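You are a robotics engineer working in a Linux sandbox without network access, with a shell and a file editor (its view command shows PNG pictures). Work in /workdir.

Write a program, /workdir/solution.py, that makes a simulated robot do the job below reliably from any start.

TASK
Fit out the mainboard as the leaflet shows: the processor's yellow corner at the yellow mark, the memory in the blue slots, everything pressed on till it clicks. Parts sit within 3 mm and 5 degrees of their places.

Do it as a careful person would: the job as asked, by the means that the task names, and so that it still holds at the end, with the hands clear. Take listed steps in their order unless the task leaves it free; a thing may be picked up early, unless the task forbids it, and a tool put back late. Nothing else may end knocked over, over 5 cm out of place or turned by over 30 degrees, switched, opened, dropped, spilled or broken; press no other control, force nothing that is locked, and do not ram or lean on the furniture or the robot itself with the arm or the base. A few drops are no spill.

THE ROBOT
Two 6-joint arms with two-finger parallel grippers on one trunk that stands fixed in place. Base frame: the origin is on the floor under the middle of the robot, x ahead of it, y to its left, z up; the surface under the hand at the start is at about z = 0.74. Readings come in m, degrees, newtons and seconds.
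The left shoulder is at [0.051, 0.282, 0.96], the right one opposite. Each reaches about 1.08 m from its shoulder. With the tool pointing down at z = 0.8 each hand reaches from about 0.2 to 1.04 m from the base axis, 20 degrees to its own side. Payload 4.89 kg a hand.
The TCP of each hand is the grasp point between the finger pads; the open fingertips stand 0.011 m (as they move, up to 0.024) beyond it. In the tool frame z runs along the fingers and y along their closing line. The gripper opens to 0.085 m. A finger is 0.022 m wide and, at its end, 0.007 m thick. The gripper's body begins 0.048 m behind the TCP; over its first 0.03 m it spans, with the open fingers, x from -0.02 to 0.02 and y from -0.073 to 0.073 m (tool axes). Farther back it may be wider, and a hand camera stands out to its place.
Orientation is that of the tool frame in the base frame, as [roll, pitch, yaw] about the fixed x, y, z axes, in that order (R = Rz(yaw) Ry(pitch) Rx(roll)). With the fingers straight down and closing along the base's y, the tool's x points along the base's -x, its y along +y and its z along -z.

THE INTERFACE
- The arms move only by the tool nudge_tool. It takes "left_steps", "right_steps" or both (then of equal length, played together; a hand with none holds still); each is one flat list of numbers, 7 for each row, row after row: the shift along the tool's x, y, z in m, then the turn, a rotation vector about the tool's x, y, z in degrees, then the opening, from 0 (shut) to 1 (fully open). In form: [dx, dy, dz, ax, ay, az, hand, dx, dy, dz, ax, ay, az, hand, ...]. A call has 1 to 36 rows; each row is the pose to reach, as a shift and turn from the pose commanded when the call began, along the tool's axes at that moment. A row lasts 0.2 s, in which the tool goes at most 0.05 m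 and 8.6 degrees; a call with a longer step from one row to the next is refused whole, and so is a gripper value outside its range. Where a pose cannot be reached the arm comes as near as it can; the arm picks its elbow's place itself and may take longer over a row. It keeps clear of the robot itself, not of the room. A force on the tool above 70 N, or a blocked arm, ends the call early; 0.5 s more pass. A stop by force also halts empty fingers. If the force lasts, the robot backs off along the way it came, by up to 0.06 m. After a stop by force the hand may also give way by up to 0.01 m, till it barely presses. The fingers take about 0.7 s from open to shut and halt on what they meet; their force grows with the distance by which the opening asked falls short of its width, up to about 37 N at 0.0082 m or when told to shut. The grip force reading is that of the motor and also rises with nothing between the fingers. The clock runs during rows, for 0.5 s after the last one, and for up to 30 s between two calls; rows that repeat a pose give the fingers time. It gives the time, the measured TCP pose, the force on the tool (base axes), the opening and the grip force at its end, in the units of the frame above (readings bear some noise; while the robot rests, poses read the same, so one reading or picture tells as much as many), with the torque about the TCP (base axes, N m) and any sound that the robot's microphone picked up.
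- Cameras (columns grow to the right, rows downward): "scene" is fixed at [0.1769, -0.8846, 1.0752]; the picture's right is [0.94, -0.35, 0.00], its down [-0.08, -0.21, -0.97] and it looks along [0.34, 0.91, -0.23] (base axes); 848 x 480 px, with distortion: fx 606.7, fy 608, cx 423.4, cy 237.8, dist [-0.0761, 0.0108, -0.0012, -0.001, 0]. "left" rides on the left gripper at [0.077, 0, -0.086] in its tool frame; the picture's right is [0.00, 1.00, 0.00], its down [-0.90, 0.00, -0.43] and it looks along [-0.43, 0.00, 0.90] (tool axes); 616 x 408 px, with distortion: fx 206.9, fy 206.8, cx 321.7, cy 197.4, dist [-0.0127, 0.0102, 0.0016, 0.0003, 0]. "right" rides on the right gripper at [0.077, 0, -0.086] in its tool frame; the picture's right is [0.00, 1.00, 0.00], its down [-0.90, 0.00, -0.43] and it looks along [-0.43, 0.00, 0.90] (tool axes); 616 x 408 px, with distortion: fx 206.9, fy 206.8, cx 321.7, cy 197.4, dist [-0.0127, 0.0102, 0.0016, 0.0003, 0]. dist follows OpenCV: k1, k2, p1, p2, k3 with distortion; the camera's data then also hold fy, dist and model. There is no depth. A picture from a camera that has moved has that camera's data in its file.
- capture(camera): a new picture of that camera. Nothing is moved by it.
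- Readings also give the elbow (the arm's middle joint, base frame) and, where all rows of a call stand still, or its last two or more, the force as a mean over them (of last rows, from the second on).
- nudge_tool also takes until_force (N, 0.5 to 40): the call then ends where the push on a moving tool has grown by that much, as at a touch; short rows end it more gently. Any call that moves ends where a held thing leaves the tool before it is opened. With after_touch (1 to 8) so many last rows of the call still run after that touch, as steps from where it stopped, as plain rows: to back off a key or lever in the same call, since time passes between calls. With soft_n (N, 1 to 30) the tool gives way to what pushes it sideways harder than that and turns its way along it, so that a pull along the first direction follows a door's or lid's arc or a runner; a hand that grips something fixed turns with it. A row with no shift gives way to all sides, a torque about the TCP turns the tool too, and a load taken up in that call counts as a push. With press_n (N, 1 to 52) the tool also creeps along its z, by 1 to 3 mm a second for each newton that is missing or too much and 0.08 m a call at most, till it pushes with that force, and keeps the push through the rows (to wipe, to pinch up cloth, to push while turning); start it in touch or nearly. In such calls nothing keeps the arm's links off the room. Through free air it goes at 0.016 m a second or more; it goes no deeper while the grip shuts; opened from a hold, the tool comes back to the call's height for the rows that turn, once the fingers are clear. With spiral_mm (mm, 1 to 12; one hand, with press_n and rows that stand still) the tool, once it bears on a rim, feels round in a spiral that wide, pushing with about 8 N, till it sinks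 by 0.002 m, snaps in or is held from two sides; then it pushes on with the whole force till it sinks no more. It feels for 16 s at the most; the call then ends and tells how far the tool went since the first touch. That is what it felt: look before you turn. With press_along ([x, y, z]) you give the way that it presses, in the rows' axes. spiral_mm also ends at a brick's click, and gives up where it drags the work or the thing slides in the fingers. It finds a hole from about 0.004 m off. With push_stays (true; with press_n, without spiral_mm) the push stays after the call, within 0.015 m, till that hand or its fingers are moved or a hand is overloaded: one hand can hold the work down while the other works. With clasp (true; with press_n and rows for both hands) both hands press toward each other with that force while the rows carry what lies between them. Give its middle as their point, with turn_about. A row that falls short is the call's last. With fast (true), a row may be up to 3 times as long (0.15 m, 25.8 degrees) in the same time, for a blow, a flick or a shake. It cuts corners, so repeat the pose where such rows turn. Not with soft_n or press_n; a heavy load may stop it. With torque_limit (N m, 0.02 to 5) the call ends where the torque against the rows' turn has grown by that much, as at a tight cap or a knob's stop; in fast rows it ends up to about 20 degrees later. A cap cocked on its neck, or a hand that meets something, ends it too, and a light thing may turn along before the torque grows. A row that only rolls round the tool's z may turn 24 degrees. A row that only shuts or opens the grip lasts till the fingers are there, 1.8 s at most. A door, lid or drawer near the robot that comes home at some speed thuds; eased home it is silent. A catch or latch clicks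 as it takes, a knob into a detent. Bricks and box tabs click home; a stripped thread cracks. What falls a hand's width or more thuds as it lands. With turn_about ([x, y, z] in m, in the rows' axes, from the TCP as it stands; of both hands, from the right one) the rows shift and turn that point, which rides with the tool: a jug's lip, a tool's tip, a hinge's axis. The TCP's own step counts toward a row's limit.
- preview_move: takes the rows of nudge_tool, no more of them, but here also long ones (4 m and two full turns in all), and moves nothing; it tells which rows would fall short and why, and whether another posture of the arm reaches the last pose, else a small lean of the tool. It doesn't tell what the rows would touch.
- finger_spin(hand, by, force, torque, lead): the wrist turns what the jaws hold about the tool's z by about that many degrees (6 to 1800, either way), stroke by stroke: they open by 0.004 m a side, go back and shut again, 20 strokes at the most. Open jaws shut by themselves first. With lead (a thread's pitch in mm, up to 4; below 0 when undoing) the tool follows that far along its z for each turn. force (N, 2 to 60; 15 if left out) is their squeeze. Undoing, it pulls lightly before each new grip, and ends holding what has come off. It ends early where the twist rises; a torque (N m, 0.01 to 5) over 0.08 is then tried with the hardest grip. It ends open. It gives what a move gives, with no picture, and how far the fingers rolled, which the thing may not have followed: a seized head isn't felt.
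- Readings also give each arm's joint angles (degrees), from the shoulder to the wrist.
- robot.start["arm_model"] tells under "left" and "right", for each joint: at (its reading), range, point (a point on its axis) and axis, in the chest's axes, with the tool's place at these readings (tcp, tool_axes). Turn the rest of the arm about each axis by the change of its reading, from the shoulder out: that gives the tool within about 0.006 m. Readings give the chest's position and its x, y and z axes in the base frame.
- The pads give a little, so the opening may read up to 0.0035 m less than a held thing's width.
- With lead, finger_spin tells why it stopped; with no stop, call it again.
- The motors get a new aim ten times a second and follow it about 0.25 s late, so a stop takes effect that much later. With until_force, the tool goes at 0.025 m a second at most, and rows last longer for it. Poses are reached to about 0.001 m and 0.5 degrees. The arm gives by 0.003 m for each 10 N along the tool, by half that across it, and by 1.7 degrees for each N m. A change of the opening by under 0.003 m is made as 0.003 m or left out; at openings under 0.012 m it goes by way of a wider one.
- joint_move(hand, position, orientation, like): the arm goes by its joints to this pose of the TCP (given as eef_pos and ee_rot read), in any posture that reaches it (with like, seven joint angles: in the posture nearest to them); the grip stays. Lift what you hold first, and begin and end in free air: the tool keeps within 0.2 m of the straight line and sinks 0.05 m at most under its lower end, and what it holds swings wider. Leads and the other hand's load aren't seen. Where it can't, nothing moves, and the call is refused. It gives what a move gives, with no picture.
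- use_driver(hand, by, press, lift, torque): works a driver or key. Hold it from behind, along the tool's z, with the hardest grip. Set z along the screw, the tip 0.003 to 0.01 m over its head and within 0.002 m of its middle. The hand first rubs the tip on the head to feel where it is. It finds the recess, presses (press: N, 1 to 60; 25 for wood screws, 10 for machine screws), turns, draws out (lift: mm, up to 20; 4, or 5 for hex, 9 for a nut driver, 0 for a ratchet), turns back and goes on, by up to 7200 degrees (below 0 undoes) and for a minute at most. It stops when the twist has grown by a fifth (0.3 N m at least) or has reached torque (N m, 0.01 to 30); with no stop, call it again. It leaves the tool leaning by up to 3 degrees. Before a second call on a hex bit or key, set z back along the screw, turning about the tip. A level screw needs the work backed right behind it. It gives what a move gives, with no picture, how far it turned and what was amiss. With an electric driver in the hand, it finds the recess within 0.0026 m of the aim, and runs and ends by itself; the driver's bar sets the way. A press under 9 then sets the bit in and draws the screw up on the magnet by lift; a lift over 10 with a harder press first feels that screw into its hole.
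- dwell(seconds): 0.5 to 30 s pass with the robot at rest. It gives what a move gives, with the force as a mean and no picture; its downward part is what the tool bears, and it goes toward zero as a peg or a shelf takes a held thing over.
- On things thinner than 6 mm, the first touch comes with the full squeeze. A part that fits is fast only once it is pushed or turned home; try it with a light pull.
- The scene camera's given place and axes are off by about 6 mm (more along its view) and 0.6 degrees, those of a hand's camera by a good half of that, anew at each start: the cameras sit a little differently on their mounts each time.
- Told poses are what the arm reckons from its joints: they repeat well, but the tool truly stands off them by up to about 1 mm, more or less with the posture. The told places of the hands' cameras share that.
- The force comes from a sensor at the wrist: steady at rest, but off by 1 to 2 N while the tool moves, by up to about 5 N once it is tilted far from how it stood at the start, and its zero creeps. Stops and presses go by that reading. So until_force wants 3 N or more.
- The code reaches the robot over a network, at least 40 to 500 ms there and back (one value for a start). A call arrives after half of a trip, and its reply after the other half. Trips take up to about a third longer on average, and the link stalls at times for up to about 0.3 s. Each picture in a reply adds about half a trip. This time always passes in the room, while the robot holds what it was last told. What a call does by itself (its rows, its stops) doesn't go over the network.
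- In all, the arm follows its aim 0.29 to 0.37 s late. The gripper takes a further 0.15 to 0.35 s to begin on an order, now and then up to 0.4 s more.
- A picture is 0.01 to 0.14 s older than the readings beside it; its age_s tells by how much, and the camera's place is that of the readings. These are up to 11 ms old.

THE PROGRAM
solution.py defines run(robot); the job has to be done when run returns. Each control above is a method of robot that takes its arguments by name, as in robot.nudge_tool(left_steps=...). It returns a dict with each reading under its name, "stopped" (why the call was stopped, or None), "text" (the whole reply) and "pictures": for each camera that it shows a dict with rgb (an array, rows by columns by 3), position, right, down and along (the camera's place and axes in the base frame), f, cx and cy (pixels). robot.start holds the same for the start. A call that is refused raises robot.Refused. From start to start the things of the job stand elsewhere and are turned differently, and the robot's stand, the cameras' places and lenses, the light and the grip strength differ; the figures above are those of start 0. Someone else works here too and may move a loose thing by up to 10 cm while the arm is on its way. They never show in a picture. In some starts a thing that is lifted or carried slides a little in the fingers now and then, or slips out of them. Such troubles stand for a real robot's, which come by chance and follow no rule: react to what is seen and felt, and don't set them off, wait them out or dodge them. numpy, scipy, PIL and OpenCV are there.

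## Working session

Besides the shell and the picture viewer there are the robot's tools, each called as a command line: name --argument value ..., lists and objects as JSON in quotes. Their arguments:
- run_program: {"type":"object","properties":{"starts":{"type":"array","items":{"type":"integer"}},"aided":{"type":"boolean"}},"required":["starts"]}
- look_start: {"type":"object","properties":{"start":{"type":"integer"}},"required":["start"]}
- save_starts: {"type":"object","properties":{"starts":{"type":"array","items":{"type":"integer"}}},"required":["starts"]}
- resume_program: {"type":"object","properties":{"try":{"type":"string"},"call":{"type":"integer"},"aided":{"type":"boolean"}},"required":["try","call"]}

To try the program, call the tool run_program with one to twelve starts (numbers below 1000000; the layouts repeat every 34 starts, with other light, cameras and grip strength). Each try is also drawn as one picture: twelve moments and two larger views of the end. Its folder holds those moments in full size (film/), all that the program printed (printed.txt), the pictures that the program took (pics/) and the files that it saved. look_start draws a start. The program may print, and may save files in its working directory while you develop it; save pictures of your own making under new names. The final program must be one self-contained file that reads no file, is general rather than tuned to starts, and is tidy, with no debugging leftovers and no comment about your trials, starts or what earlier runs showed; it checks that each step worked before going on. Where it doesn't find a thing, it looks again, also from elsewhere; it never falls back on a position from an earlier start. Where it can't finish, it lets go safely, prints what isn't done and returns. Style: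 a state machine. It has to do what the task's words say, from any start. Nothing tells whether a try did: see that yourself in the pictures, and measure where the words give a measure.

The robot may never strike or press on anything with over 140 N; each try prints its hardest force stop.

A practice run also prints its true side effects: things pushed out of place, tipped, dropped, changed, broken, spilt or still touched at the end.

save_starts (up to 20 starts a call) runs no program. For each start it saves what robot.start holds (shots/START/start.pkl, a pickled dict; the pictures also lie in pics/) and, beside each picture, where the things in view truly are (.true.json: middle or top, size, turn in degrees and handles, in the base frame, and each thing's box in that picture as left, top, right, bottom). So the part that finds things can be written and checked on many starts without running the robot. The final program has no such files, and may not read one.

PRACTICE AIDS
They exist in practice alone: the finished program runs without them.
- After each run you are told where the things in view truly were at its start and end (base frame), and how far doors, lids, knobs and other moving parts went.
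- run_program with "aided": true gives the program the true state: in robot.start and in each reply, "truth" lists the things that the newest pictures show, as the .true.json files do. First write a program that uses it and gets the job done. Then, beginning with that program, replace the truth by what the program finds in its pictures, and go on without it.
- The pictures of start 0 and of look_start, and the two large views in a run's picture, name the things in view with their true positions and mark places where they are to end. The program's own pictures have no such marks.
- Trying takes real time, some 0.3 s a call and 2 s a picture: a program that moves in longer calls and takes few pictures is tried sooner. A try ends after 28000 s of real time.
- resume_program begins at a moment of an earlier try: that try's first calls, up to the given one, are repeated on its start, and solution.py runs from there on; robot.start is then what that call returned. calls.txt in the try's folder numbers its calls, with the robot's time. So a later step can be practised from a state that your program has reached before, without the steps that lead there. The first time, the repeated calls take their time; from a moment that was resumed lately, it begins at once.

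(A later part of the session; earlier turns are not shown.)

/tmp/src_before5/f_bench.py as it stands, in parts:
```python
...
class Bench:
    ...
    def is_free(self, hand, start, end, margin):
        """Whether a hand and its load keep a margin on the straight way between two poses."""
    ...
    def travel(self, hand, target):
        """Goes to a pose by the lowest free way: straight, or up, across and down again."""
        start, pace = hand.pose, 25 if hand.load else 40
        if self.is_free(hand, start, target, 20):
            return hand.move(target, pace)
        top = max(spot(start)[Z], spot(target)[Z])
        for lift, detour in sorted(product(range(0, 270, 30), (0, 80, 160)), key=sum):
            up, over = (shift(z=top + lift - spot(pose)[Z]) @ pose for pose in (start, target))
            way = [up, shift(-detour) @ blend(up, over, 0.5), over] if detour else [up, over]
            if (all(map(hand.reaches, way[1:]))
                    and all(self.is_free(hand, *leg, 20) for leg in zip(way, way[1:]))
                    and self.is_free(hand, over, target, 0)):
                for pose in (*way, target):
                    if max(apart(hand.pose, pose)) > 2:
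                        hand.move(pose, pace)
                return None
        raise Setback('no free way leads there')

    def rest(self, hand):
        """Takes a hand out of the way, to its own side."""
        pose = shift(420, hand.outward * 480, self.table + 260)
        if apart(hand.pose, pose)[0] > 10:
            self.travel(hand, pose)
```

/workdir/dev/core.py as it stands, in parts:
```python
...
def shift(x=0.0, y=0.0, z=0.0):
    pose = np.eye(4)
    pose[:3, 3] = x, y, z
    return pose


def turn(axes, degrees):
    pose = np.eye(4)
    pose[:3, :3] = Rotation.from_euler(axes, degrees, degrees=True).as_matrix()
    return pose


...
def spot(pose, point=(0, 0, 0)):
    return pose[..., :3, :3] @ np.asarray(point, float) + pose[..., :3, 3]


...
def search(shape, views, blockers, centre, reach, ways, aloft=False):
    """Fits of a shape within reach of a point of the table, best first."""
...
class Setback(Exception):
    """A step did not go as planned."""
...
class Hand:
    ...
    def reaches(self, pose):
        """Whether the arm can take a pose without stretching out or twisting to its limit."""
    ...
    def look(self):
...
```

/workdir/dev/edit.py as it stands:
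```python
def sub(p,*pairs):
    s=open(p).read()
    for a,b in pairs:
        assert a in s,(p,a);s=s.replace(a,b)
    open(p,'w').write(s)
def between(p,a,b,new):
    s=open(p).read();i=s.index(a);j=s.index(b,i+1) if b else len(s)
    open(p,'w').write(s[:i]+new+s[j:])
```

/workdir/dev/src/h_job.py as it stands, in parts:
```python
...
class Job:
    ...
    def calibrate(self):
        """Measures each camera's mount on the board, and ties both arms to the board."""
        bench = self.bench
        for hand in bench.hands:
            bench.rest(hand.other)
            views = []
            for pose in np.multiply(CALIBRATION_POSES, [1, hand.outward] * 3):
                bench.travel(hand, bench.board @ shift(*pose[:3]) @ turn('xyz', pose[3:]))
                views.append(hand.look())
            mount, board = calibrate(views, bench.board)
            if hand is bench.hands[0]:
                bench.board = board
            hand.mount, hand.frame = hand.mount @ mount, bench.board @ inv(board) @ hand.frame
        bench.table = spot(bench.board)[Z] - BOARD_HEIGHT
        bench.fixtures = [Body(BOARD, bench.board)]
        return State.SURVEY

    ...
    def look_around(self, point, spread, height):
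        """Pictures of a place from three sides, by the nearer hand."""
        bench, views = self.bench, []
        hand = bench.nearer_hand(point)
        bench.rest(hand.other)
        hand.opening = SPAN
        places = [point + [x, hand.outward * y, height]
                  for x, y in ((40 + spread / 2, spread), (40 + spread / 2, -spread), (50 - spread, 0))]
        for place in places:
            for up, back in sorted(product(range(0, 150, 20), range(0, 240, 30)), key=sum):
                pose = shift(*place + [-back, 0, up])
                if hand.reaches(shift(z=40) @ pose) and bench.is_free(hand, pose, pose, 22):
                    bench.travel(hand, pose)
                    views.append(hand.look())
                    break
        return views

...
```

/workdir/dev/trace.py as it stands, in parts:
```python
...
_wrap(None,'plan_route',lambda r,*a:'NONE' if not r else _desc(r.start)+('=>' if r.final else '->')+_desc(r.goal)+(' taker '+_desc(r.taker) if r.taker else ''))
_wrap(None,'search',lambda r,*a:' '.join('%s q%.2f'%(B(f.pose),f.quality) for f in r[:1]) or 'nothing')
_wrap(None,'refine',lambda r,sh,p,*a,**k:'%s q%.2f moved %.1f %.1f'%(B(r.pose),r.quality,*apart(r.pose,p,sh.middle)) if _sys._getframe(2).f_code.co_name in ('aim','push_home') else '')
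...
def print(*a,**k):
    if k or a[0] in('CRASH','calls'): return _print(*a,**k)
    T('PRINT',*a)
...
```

run_program --starts '[0,18,11,13,17,23]' --aided true

```text
start 0: the program ran to its end; ended at 145 s after 68 calls; force stops 0; side effects: none; picture: runs/016_start0/film.png
truly, at the start (base frame, m): processor middle [0.366, -0.167, 0.754], turned -91.0 degrees; processor heat sink middle [0.583, -0.16, 0.758], turned 150.0 degrees; coin cell middle [0.363, -0.209, 0.756], turned -90.0 degrees; push pin middle [0.473, -0.275, 0.762], turned -90.0 degrees; push pin middle [0.513, -0.275, 0.762], turned -90.0 degrees; push pin middle [0.553, -0.275, 0.762], turned -90.0 degrees; push pin middle [0.593, -0.275, 0.762], turned -90.0 degrees; cooler fan middle [0.716, -0.299, 0.747], turned 120.0 degrees; memory stick middle [0.573, 0.369, 0.76], turned -90.0 degrees; memory stick middle [0.573, 0.333, 0.76], turned -90.0 degrees; memory stick middle [0.573, 0.297, 0.76], turned -90.0 degrees; memory stick middle [0.573, 0.261, 0.76], turned -90.0 degrees; red video card middle [0.424, 0.323, 0.784], turned -90.0 degrees; blue network card middle [0.366, 0.335, 0.784], turned -90.0 degrees; security module middle [0.368, 0.247, 0.757], turned -90.0 degrees; narrow heat sink middle [0.331, 0.135, 0.752], turned 97.0 degrees
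truly, at the end (base frame, m): processor middle [0.366, -0.167, 0.754], turned -91.0 degrees; processor heat sink middle [0.583, -0.16, 0.758], turned 150.0 degrees; coin cell middle [0.363, -0.209, 0.756], turned -90.0 degrees; push pin middle [0.473, -0.275, 0.762], turned -90.0 degrees; push pin middle [0.513, -0.275, 0.762], turned -90.0 degrees; push pin middle [0.553, -0.275, 0.762], turned -90.0 degrees; push pin middle [0.593, -0.275, 0.762], turned -90.0 degrees; cooler fan middle [0.716, -0.299, 0.747], turned 120.0 degrees; memory stick middle [0.573, 0.369, 0.76], turned -90.0 degrees; memory stick middle [0.573, 0.333, 0.76], turned -90.0 degrees; memory stick middle [0.573, 0.297, 0.76], turned -90.0 degrees; memory stick middle [0.573, 0.261, 0.76], turned -90.0 degrees; red video card middle [0.424, 0.323, 0.784], turned -90.0 degrees; blue network card middle [0.366, 0.335, 0.784], turned -90.0 degrees; security module middle [0.368, 0.247, 0.757], turned -90.0 degrees; narrow heat sink middle [0.331, 0.135, 0.752], turned 97.0 degrees
CRASH TypeError("<lambda>() got an unexpected keyword argument 'aloft'")
calls 68 time 144.3

start 18: the program ran to its end; ended at 219 s after 111 calls; force stops 0; side effects: none; picture: runs/016_start18/film.png
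truly, at the start (base frame, m): processor middle [0.566, -0.109, 0.756], turned -91.0 degrees; processor heat sink middle [0.699, -0.137, 0.758], turned 24.0 degrees; coin cell middle [0.553, -0.157, 0.752], turned -100.0 degrees; push pin middle [0.673, -0.225, 0.762], turned -90.0 degrees; push pin middle [0.713, -0.225, 0.762], turned -90.0 degrees; push pin middle [0.753, -0.225, 0.762], turned -90.0 degrees; push pin middle [0.793, -0.225, 0.762], turned -90.0 degrees; cooler fan middle [0.817, -0.107, 0.747], turned -180.0 degrees; memory stick middle [0.773, 0.419, 0.76], turned -90.0 degrees; memory stick middle [0.773, 0.383, 0.76], turned -90.0 degrees; memory stick middle [0.773, 0.347, 0.76], turned -90.0 degrees; memory stick middle [0.773, 0.311, 0.76], turned -90.0 degrees; red video card middle [0.624, 0.373, 0.784], turned -90.0 degrees; blue network card middle [0.566, 0.385, 0.784], turned -90.0 degrees; security module middle [0.568, 0.297, 0.757], turned -90.0 degrees; narrow heat sink middle [0.516, 0.367, 0.752], turned 33.0 degrees
truly, at the end (base frame, m): processor middle [0.566, -0.109, 0.756], turned -91.0 degrees; processor heat sink middle [0.699, -0.137, 0.758], turned 24.0 degrees; coin cell middle [0.553, -0.157, 0.752], turned -100.0 degrees; push pin middle [0.673, -0.225, 0.762], turned -90.0 degrees; push pin middle [0.713, -0.225, 0.762], turned -90.0 degrees; push pin middle [0.753, -0.225, 0.762], turned -90.0 degrees; push pin middle [0.793, -0.225, 0.762], turned -90.0 degrees; cooler fan middle [0.817, -0.107, 0.747], turned -180.0 degrees; memory stick middle [0.773, 0.419, 0.76], turned -90.0 degrees; memory stick middle [0.773, 0.383, 0.76], turned -90.0 degrees; memory stick middle [0.773, 0.347, 0.76], turned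 -90.0 degrees; memory stick middle [0.773, 0.311, 0.76], turned -90.0 degrees; red video card middle [0.624, 0.373, 0.784], turned -90.0 degrees; blue network card middle [0.566, 0.385, 0.784], turned -90.0 degrees; narrow heat sink middle [0.516, 0.367, 0.752], turned 33.0 degrees; narrow heat sink middle [0.562, 0.055, 0.752], turned 105.0 degrees
calls 111 time 218.6

start 11: the program ran to its end; ended at 95 s after 36 calls; force stops 0; side effects: none; picture: runs/016_start11/film.png
truly, at the start (base frame, m): processor middle [0.513, -0.249, 0.756], turned -90.0 degrees; processor heat sink middle [0.726, -0.271, 0.758], turned -88.0 degrees; coin cell middle [0.511, -0.297, 0.751], turned -97.0 degrees; push pin middle [0.623, -0.375, 0.762], turned -90.0 degrees; push pin middle [0.663, -0.375, 0.762], turned -90.0 degrees; push pin middle [0.703, -0.375, 0.762], turned -90.0 degrees; push pin middle [0.743, -0.375, 0.762], turned -90.0 degrees; cooler fan middle [0.615, -0.277, 0.747], turned -105.0 degrees; memory stick middle [0.723, 0.269, 0.76], turned -90.0 degrees; memory stick middle [0.723, 0.233, 0.76], turned -90.0 degrees; memory stick middle [0.723, 0.197, 0.76], turned -90.0 degrees; memory stick middle [0.723, 0.161, 0.76], turned -90.0 degrees; red video card middle [0.574, 0.223, 0.784], turned -90.0 degrees; blue network card middle [0.516, 0.235, 0.784], turned -90.0 degrees; security module middle [0.518, 0.147, 0.757], turned -90.0 degrees; narrow heat sink middle [0.498, -0.103, 0.752], turned 132.0 degrees
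truly, at the end (base frame, m): processor middle [0.513, -0.249, 0.756], turned -90.0 degrees; processor heat sink middle [0.726, -0.271, 0.758], turned -88.0 degrees; coin cell middle [0.511, -0.297, 0.751], turned -97.0 degrees; push pin middle [0.623, -0.375, 0.762], turned -90.0 degrees; push pin middle [0.663, -0.375, 0.762], turned -90.0 degrees; push pin middle [0.703, -0.375, 0.762], turned -90.0 degrees; push pin middle [0.743, -0.375, 0.762], turned -90.0 degrees; cooler fan middle [0.615, -0.277, 0.747], turned -105.0 degrees; memory stick middle [0.723, 0.269, 0.76], turned -90.0 degrees; memory stick middle [0.723, 0.233, 0.76], turned -90.0 degrees; memory stick middle [0.723, 0.197, 0.76], turned -90.0 degrees; memory stick middle [0.723, 0.161, 0.76], turned -90.0 degrees; red video card middle [0.574, 0.223, 0.784], turned -90.0 degrees; blue network card middle [0.516, 0.235, 0.784], turned -90.0 degrees; security module middle [0.518, 0.147, 0.757], turned -90.0 degrees; narrow heat sink middle [0.498, -0.103, 0.752], turned 132.0 degrees
calls 36 time 95.1

start 13: the program ran to its end; ended at 78 s after 36 calls; force stops 0; side effects: none; picture: runs/016_start13/film.png
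truly, at the start (base frame, m): processor middle [0.519, -0.25, 0.756], turned -97.0 degrees; processor heat sink middle [0.689, -0.264, 0.758], turned -166.0 degrees; coin cell middle [0.513, -0.309, 0.756], turned -90.0 degrees; push pin middle [0.623, -0.375, 0.762], turned -90.0 degrees; push pin middle [0.663, -0.375, 0.762], turned -90.0 degrees; push pin middle [0.703, -0.375, 0.762], turned -90.0 degrees; push pin middle [0.743, -0.375, 0.762], turned -90.0 degrees; cooler fan middle [0.811, -0.292, 0.747], turned 112.0 degrees; memory stick middle [0.723, 0.269, 0.76], turned -90.0 degrees; memory stick middle [0.723, 0.233, 0.76], turned -90.0 degrees; memory stick middle [0.723, 0.197, 0.76], turned -90.0 degrees; memory stick middle [0.723, 0.161, 0.76], turned -90.0 degrees; red video card middle [0.574, 0.223, 0.784], turned -90.0 degrees; blue network card middle [0.516, 0.235, 0.784], turned -90.0 degrees; security module middle [0.518, 0.147, 0.757], turned -90.0 degrees; narrow heat sink middle [0.519, 0.03, 0.752], turned -89.0 degrees
truly, at the end (base frame, m): processor middle [0.519, -0.25, 0.756], turned -97.0 degrees; processor heat sink middle [0.689, -0.264, 0.758], turned -166.0 degrees; coin cell middle [0.513, -0.309, 0.756], turned -90.0 degrees; push pin middle [0.623, -0.375, 0.762], turned -90.0 degrees; push pin middle [0.663, -0.375, 0.762], turned -90.0 degrees; push pin middle [0.703, -0.375, 0.762], turned -90.0 degrees; push pin middle [0.743, -0.375, 0.762], turned -90.0 degrees; cooler fan middle [0.811, -0.292, 0.747], turned 112.0 degrees; memory stick middle [0.723, 0.269, 0.76], turned -90.0 degrees; memory stick middle [0.723, 0.233, 0.76], turned -90.0 degrees; memory stick middle [0.723, 0.197, 0.76], turned -90.0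 degrees; memory stick middle [0.723, 0.161, 0.76], turned -90.0 degrees; red video card middle [0.574, 0.223, 0.784], turned -90.0 degrees; blue network card middle [0.516, 0.235, 0.784], turned -90.0 degrees; security module middle [0.518, 0.147, 0.757], turned -90.0 degrees; narrow heat sink middle [0.519, 0.03, 0.752], turned -89.0 degrees
calls 36 time 78.3

start 17: the program ran to its end; ended at 938 s after 446 calls; force stops 0; side effects: none; picture: runs/016_start17/film.png
truly, at the start (base frame, m): processor middle [0.466, -0.2, 0.756], turned -102.0 degrees; processor heat sink middle [0.597, -0.192, 0.758], turned 116.0 degrees; coin cell middle [0.437, -0.253, 0.745], turned -104.0 degrees; push pin middle [0.573, -0.325, 0.762], turned -90.0 degrees; push pin middle [0.613, -0.325, 0.762], turned -90.0 degrees; push pin middle [0.653, -0.325, 0.762], turned -90.0 degrees; push pin middle [0.693, -0.325, 0.762], turned -90.0 degrees; cooler fan middle [0.746, -0.165, 0.747], turned -92.0 degrees; memory stick middle [0.673, 0.319, 0.76], turned -90.0 degrees; memory stick middle [0.673, 0.283, 0.76], turned -90.0 degrees; memory stick middle [0.673, 0.247, 0.76], turned -90.0 degrees; memory stick middle [0.673, 0.211, 0.76], turned -90.0 degrees; red video card middle [0.524, 0.273, 0.784], turned -90.0 degrees; blue network card middle [0.466, 0.285, 0.784], turned -90.0 degrees; security module middle [0.468, 0.197, 0.757], turned -90.0 degrees; narrow heat sink middle [0.478, 0.396, 0.752], turned 57.0 degrees
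truly, at the end (base frame, m): processor heat sink middle [0.648, 0.01, 0.786], turned 90.0 degrees; coin cell middle [0.437, -0.253, 0.745], turned -104.0 degrees; push pin middle [0.611, -0.027, 0.779], turned -61.0 degrees; push pin middle [0.611, 0.047, 0.779], turned -113.0 degrees; push pin middle [0.686, -0.028, 0.778], turned -136.0 degrees; push pin middle [0.686, 0.048, 0.779], turned -53.0 degrees; cooler fan middle [0.648, 0.01, 0.806], turned -90.0 degrees; memory stick middle [0.655, 0.101, 0.778], turned -90.0 degrees; memory stick middle [0.655, 0.082, 0.778], turned -90.0 degrees; memory stick middle [0.655, -0.081, 0.778], turned -90.0 degrees; memory stick middle [0.655, -0.061, 0.778], turned -90.0 degrees; red video card middle [0.524, 0.273, 0.784], turned -90.0 degrees; blue network card middle [0.466, 0.285, 0.784], turned -90.0 degrees; security module middle [0.509, 0.028, 0.776], turned -90.0 degrees; narrow heat sink middle [0.717, 0.037, 0.774], turned -90.0 degrees; narrow heat sink middle [0.717, -0.017, 0.774], turned -90.0 degrees
CRASH TypeError("<lambda>() got an unexpected keyword argument 'aloft'")
calls 446 time 937.4

start 23: the program ran to its end; ended at 1104 s after 526 calls; force stops 0; side effects: none; picture: runs/016_start23/film.png
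truly, at the start (base frame, m): processor middle [0.368, -0.252, 0.756], turned -87.0 degrees; processor heat sink middle [0.519, -0.243, 0.758], turned 109.0 degrees; coin cell middle [0.363, -0.309, 0.756], turned -90.0 degrees; push pin middle [0.473, -0.375, 0.762], turned -90.0 degrees; push pin middle [0.513, -0.375, 0.762], turned -90.0 degrees; push pin middle [0.553, -0.375, 0.762], turned -90.0 degrees; push pin middle [0.593, -0.375, 0.762], turned -90.0 degrees; cooler fan middle [0.719, -0.299, 0.747], turned 144.0 degrees; memory stick middle [0.573, 0.269, 0.76], turned -90.0 degrees; memory stick middle [0.573, 0.233, 0.76], turned -90.0 degrees; memory stick middle [0.573, 0.197, 0.76], turned -90.0 degrees; memory stick middle [0.573, 0.161, 0.76], turned -90.0 degrees; red video card middle [0.424, 0.223, 0.784], turned -90.0 degrees; blue network card middle [0.366, 0.235, 0.784], turned -90.0 degrees; security module middle [0.368, 0.147, 0.757], turned -90.0 degrees; narrow heat sink middle [0.353, 0.017, 0.752], turned 121.0 degrees
truly, at the end (base frame, m): processor heat sink middle [0.548, -0.039, 0.786], turned 90.0 degrees; coin cell middle [0.413, -0.062, 0.765], turned -93.0 degrees; push pin middle [0.51, -0.077, 0.779], turned -41.0 degrees; push pin middle [0.511, -0.002, 0.778], turned -115.0 degrees; push pin middle [0.586, -0.077, 0.779], turned -116.0 degrees; push pin middle [0.586, -0.002, 0.779], turned -55.0 degrees; cooler fan middle [0.548, -0.039, 0.806], turned -90.0 degrees; memory stick middle [0.555, 0.05, 0.778], turned -90.0 degrees; memory stick middle [0.555, 0.03, 0.778], turned -90.0 degrees; memory stick middle [0.555, -0.131, 0.778], turned -90.0 degrees; memory stick middle [0.555, -0.111, 0.778], turned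 -90.0 degrees; red video card middle [0.457, 0.008, 0.803], turned -90.0 degrees; blue network card middle [0.415, 0.042, 0.803], turned -90.0 degrees; security module middle [0.409, -0.022, 0.776], turned -90.0 degrees; narrow heat sink middle [0.617, -0.013, 0.774], turned -90.0 degrees; narrow heat sink middle [0.617, -0.067, 0.774], turned 90.0 degrees
calls 526 time 1103.4
```

```bash
cd /workdir/dev; sed -i "s/_wrap(None,'search',lambda r,\*a:/_wrap(None,'search',lambda r,*a,**k:/" trace.py; for s in 18 11 13; do echo "--- $s"; cat ../runs/016_start$s/trace.txt | ./sh | grep -v -E 'PRINT|feel|grip|end' | head -14; done; for s in 17 23; do echo "--- $s"; grep -E '!!' ../runs/016_start$s/trace.txt | ./sh; done
```

```text
--- 18
0 == find_board 
6 search [715.0 109.8 757.4 y-0.2 t0.1] q0.22
6 == calibrate 
20 calibrate mount [-1.3 0.7 0.5 0.3 -0.2 -0.2] board [712.7 109.8 761.2]
22 !! Setback('no free way leads there') ['[-293.1 369.2 239.6 y0.2 t0.3]', '[-291.8 -590.5 239.6 y0.1 t0.1]']
22 == recover 
22 == find_board 
28 search [1.2 -1.9 -2.4 y-0.3 t0.4] q0.37
28 == calibrate 
42 calibrate mount [ 0.1 0.1 -0. -0. 0. -0. ] board [712.7 109.9 761.3]
44 !! Setback('no free way leads there') ['[-293.6 369.1 238.7 y0.2 t0.1]', '[-291.8 -589.8 238.8 y0.1 t0.1]']
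44 == recover 
44 == find_board 
50 search [1.4 -1.7 -2.5 y-0.3 t0.4] q0.38
--- 11
0 == find_board 
6 search [667.3 -41.7 754.3 y-0.1 t0.3] q0.32
6 == calibrate 
7 !! Setback('no free way leads there') ['[-147.3 271.5 315.6 y0.2 t0.1]', '[-246.8 -438.2 245.5 y-0.1 t0.3]']
7 == recover 
7 == find_board 
13 search [-0.1 0.3 -0.1 y-0.1 t0.2] q0.34
13 == calibrate 
14 !! Setback('no free way leads there') ['[-133.1 270.8 315.5 y0.3 t0.1]', '[-247.1 -439.3 245.3 y-0.0 t0.2]']
14 == recover 
14 == find_board 
20 search [-0.3 -0.0 0.4 y0.1 t0.3] q0.35
20 == calibrate 
21 !! Setback('no free way leads there') ['[-117.1 271.5 315.5 y-0.4 t0.0]', '[-247.8 -438.1 245.5 y-0.2 t0.4]']
--- 13
0 == find_board 
6 search [665.1 -45.0 765.3 y-0.2 t0.3] q0.42
6 == calibrate 
7 !! Setback('no free way leads there') ['[-145.6 274.3 304.9 y0.2 t0.0]', '[-243.5 -436.0 234.4 y0.2 t0.1]']
7 == recover 
7 == find_board 
13 search [0.3 0.2 -0.6 y0.0 t0.3] q0.43
13 == calibrate 
14 !! Setback('no free way leads there') ['[-131.4 274.6 305.2 y0.2 t0.0]', '[-243.9 -435.9 236.5 y0.2 t0.1]']
14 == recover 
14 == find_board 
20 search [-0.2 0.1 0.4 y-0.0 t0.3] q0.43
20 == calibrate 
21 !! Setback('no free way leads there') ['[-116.5 273.4 304.5 y0.2 t0.0]', '[-243.1 -435.7 235.1 y0.2 t0.1]']
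--- 17
446 !! TypeError("<lambda>() got an unexpected keyword argument 'aloft'") Traceback (most recent call last):
--- 23
```

View /workdir/runs/016_start23/film.png

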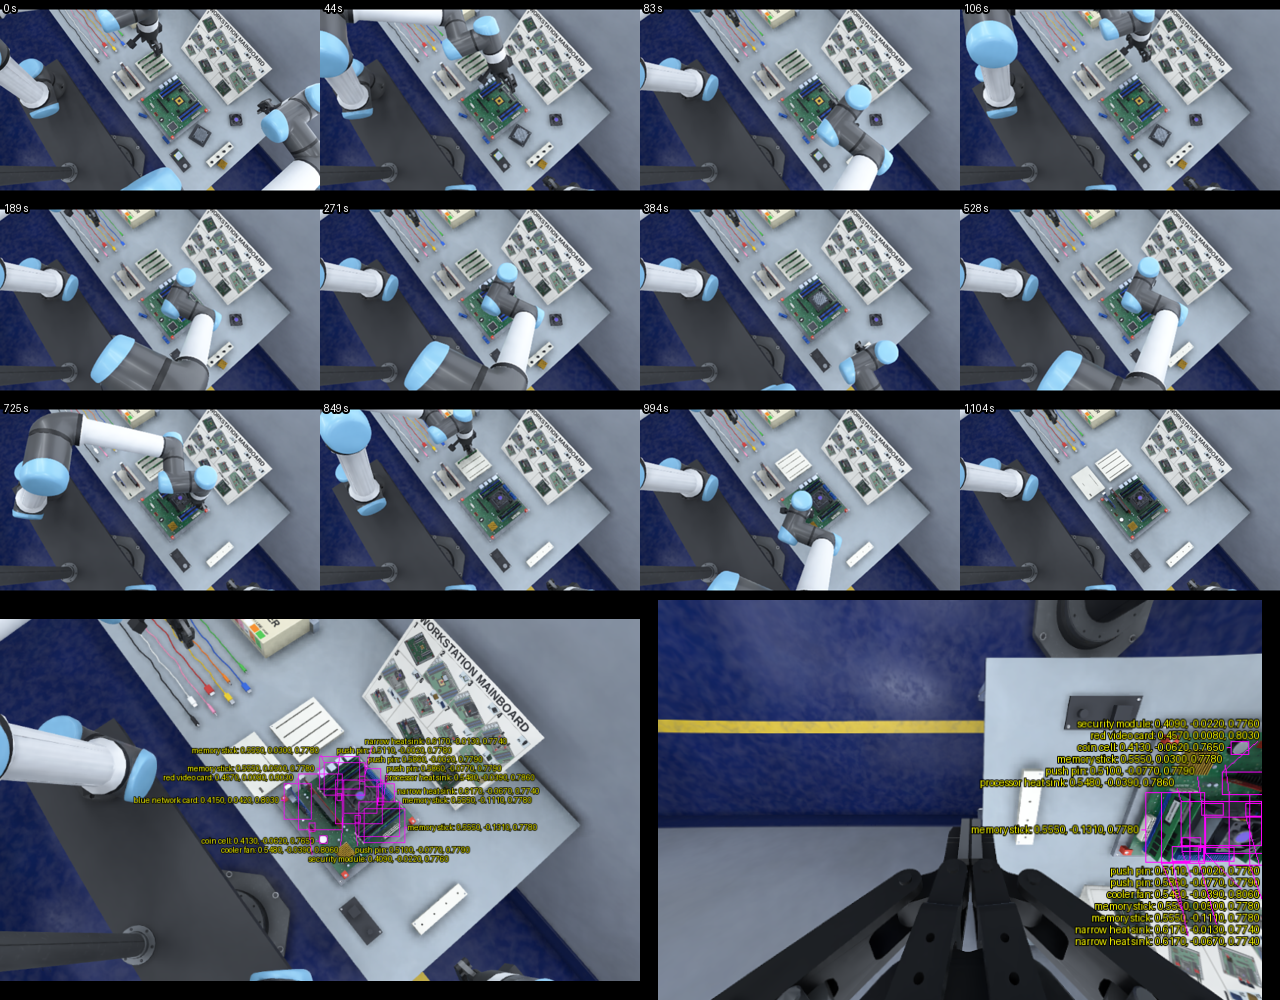

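```bash
cd /workdir/dev; python3 - <<'EOF'
from edit import *
sub('src/f_bench.py',
('''        top = max(spot(start)[Z], spot(target)[Z])
        for lift, detour in sorted(product(range(0, 270, 30), (0, 80, 160)), key=sum):
            up, over = (shift(z=top + lift - spot(pose)[Z]) @ pose for pose in (start, target))
''','''        low = min(spot(start)[Z], spot(target)[Z])
        for lift, detour in sorted(product(range(0, 300, 20), (0, 80, 160)), key=sum):
            up, over = (shift(z=max(low + lift - spot(pose)[Z], 0)) @ pose for pose in (start, target))
'''))
sub('src/h_job.py',
('''                bench.travel(hand, bench.board @ shift(*pose[:3]) @ turn('xyz', pose[3:]))
''','''                pose = bench.board @ shift(*pose[:3]) @ turn('xyz', pose[3:])
                bench.travel(hand, bench.viewpoint(hand, pose))
'''),
('''        places = [point + [x, hand.outward * y, height]
                  for x, y in ((40 + spread / 2, spread), (40 + spread / 2, -spread), (50 - spread, 0))]
        for place in places:
            for up, back in sorted(product(range(0, 150, 20), range(0, 240, 30)), key=sum):
                pose = shift(*place + [-back, 0, up])
                if hand.reaches(shift(z=40) @ pose) and bench.is_free(hand, pose, pose, 22):
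                    bench.travel(hand, pose)
                    views.append(hand.look())
                    break
''','''        for x, y in (40 + spread / 2, spread), (40 + spread / 2, -spread), (50 - spread, 0):
            bench.travel(hand, bench.viewpoint(hand, shift(*point + [x, hand.outward * y, height])))
            views.append(hand.look())
'''))
sub('src/f_bench.py',('''    def rest(self, hand):''','''    def viewpoint(self, hand, wish):
        """The free pose within a hand's reach that comes nearest to the one wished for."""
        for up, back in sorted(product(range(0, 200, 20), range(0, 360, 20)), key=sum):
            pose = shift(-back, 0, up) @ wish
            if hand.reaches(shift(z=40) @ pose) and self.is_free(hand, pose, pose, 22):
                return pose
        raise Setback('the camera cannot get there')

    def rest(self, hand):'''))
EOF
ls ../shots | wc -l; ls ../shots/5 ../shots/5/pics; python3 -c "
import json;d=json.load(open('../shots/5/pics/000_scene.true.json'));print(str(d)[:600])"; sed -n 1,30p tab.py | cut -c1-200
```

```text
40
../shots/5:
pics
start.pkl

../shots/5/pics:
000_left.json
000_left.png
000_left.true.json
000_right.json
000_right.png
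000_right.true.json
000_scene.json
000_scene.png
000_scene.true.json
{'time_s': 0.0, 'things': [{'name': 'processor', 'centre': [0.516, -0.306, 0.756], 'size': [0.038, 0.038, 0.004], 'yaw': -92.0, 'tilt': 0, 'foot_top_z': [0.754, 0.758], 'box': [508, 264, 527, 283]}, {'name': 'processor heat sink', 'centre': [0.787, -0.286, 0.758], 'size': [0.088, 0.088, 0.036], 'yaw': 108.0, 'tilt': 0, 'foot_top_z': [0.74, 0.776], 'box': [486, 127, 535, 175]}, {'name': 'coin cell', 'centre': [0.509, -0.359, 0.756], 'size': [0.02, 0.02, 0.003], 'yaw': -96.0, 'tilt': 0, 'foot_top_z': [0.754, 0.757], 'box': [538, 274, 548, 283]}, {'name': 'push pin', 'centre': [0.623, -0.425, 0.7
import json,pickle,sys
import numpy as np
def truth(s):
    T={}
    for c in ['scene','left','right']:
        for t in json.load(open(f'shots/{s}/pics/000_{c}.true.json'))['things']:
            T[(t['name'],tuple(t['centre']))]=t
    return [t for k,t in sorted(T.items())]
if __name__=='__main__':
  for s in range(40):
    T=truth(s)
    g=lambda n:[t for t in T if t['name']==n]
    r=g('red video card')
    o=np.array(r[0]['centre'][:2])-[0.424,0.323] if r else np.array(g('blue network card')[0]['centre'][:2])-[0.366,0.335]
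    out=f'{s:2d} n{len(T)} off {o[0]:.2f},{o[1]:.2f}'
    for n in ['processor','coin cell','processor heat sink','cooler fan','narrow heat sink']:
        for t in g(n):
            c=np.array(t['centre'][:2])-o
            out+=f" |{c[0]:.3f},{c[1]:.3f} y{t['yaw']:.0f}"+(f" T{t['tilt']}" if t['tilt'] else '')
    print(out)
  from collections import Counter
  C=Counter()
  for s in range(40):
    T=truth(s)
    g=lambda n:[t for t in T if t['name']==n]
    r=g('red video card')
    o=np.array(r[0]['centre'][:2])-[0.424,0.323] if r else np.array(g('blue network card')[0]['centre'][:2])-[0.366,0.335]
    for t in T:
        if t['name'] in ['processor','coin cell','processor heat sink','cooler fan','narrow heat sink']: C[(t['name'],tuple(t['size']))]+=1
        else: C[(t['name'],tuple(t['size']),tuple(np.round(np.array(t['centre'][:2])-o,3).tolist()),t['yaw'],t['tilt'])]+=1
```

```bash
cd /workdir/dev; cat > st.py <<'EOF'
import sys,glob,re
# per part: states passed, force of the click, setbacks
for d in sorted(glob.glob('/workdir/runs/%s*'%sys.argv[1]),key=lambda d:int(d.split('start')[-1])):
    out=[];cur=None;c={}
    for l in open(d+'/trace.txt'):
        m=re.match(r' *(\d+) +\d+ (.*)',l)
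        if not m: continue
        n,t=m.groups()
        m=re.match(r'== (\w+) (.*)',t)
        if m:
            if m[1]=='choose': cur=None
            elif m[1]=='finish': pass
            elif m[2]:
                if cur is None: cur=[{'processor':'cpu','processor heat sink':'sink','push pin':'pin','cooler fan':'fan'}.get(m[2],m[2][:3])+n+':'];out.append(cur)
                cur.append({'locate':'l','pick':'p','insert':'i','push_home':'u','measure':'M','recover':'','set_down':'S','lay_down':'L','hand_over':'H'}.get(m[1],'?'))
        m=re.search(r'feel (.) \S+ (\S+)N.*clicks (\d+)',t)
        if m and cur:
            if int(m[3])>c.get(m[1],0): cur.append(m[2])
            c[m[1]]=int(m[3])
        if t.startswith('!!'):
            w=[v for k,v in {'slip':'slip','left the':'slip','in sight':'sight','cannot get at':'noget','stands':'stands','closed to':'closed','met some':'met','no longer':'gone','free way':'noway','come free':'stuck','beside':'beside','not meet':'nomeet','fell short':'short'}.items() if k in t]
            (cur if cur else out).append('('+(w[0] if w else t[3:60])+')')
        if t.startswith('SKIP') and cur: cur.append('SKIP!')
    print(d.split('/')[-1],n,' '.join(s for s in map(''.join,out) if len(sys.argv)>2 or not re.search(r':lpiu?\d*$',s)))
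EOF
python3 st.py 016 all | grep -E 'start(17|23)'
```

```text
016_start17 446 cpu62:lpiu sink98:lpiu pin129:lpi21 pin155:lpi21 pin179:lpi21 pin203:lpi21 fan225:lpi21 squ248:lpi21 nar271:lpi28 nar296:lpi21 mem327:lpi21 mem349:lpi21 mem370:lpi21 mem393:lpi21 sec416:lpi21 coi439:l(TypeError("<lambda>() got an unexpected keyword argument )
016_start23 526 cpu62:lpiu sink97:lpiu pin127:lpi21 pin149:lpi21 pin175:lpi21 pin201:lpi21 fan227:lpi21 squ251:lpi14 nar276:lpi21 nar300:lpi28 mem329:lpi21 mem353:lpi21 mem375:lpi21 mem396:lpi21 sec422:lpi21 coi449:lpiu22 net480:lpi9 vid500:lpi14
```

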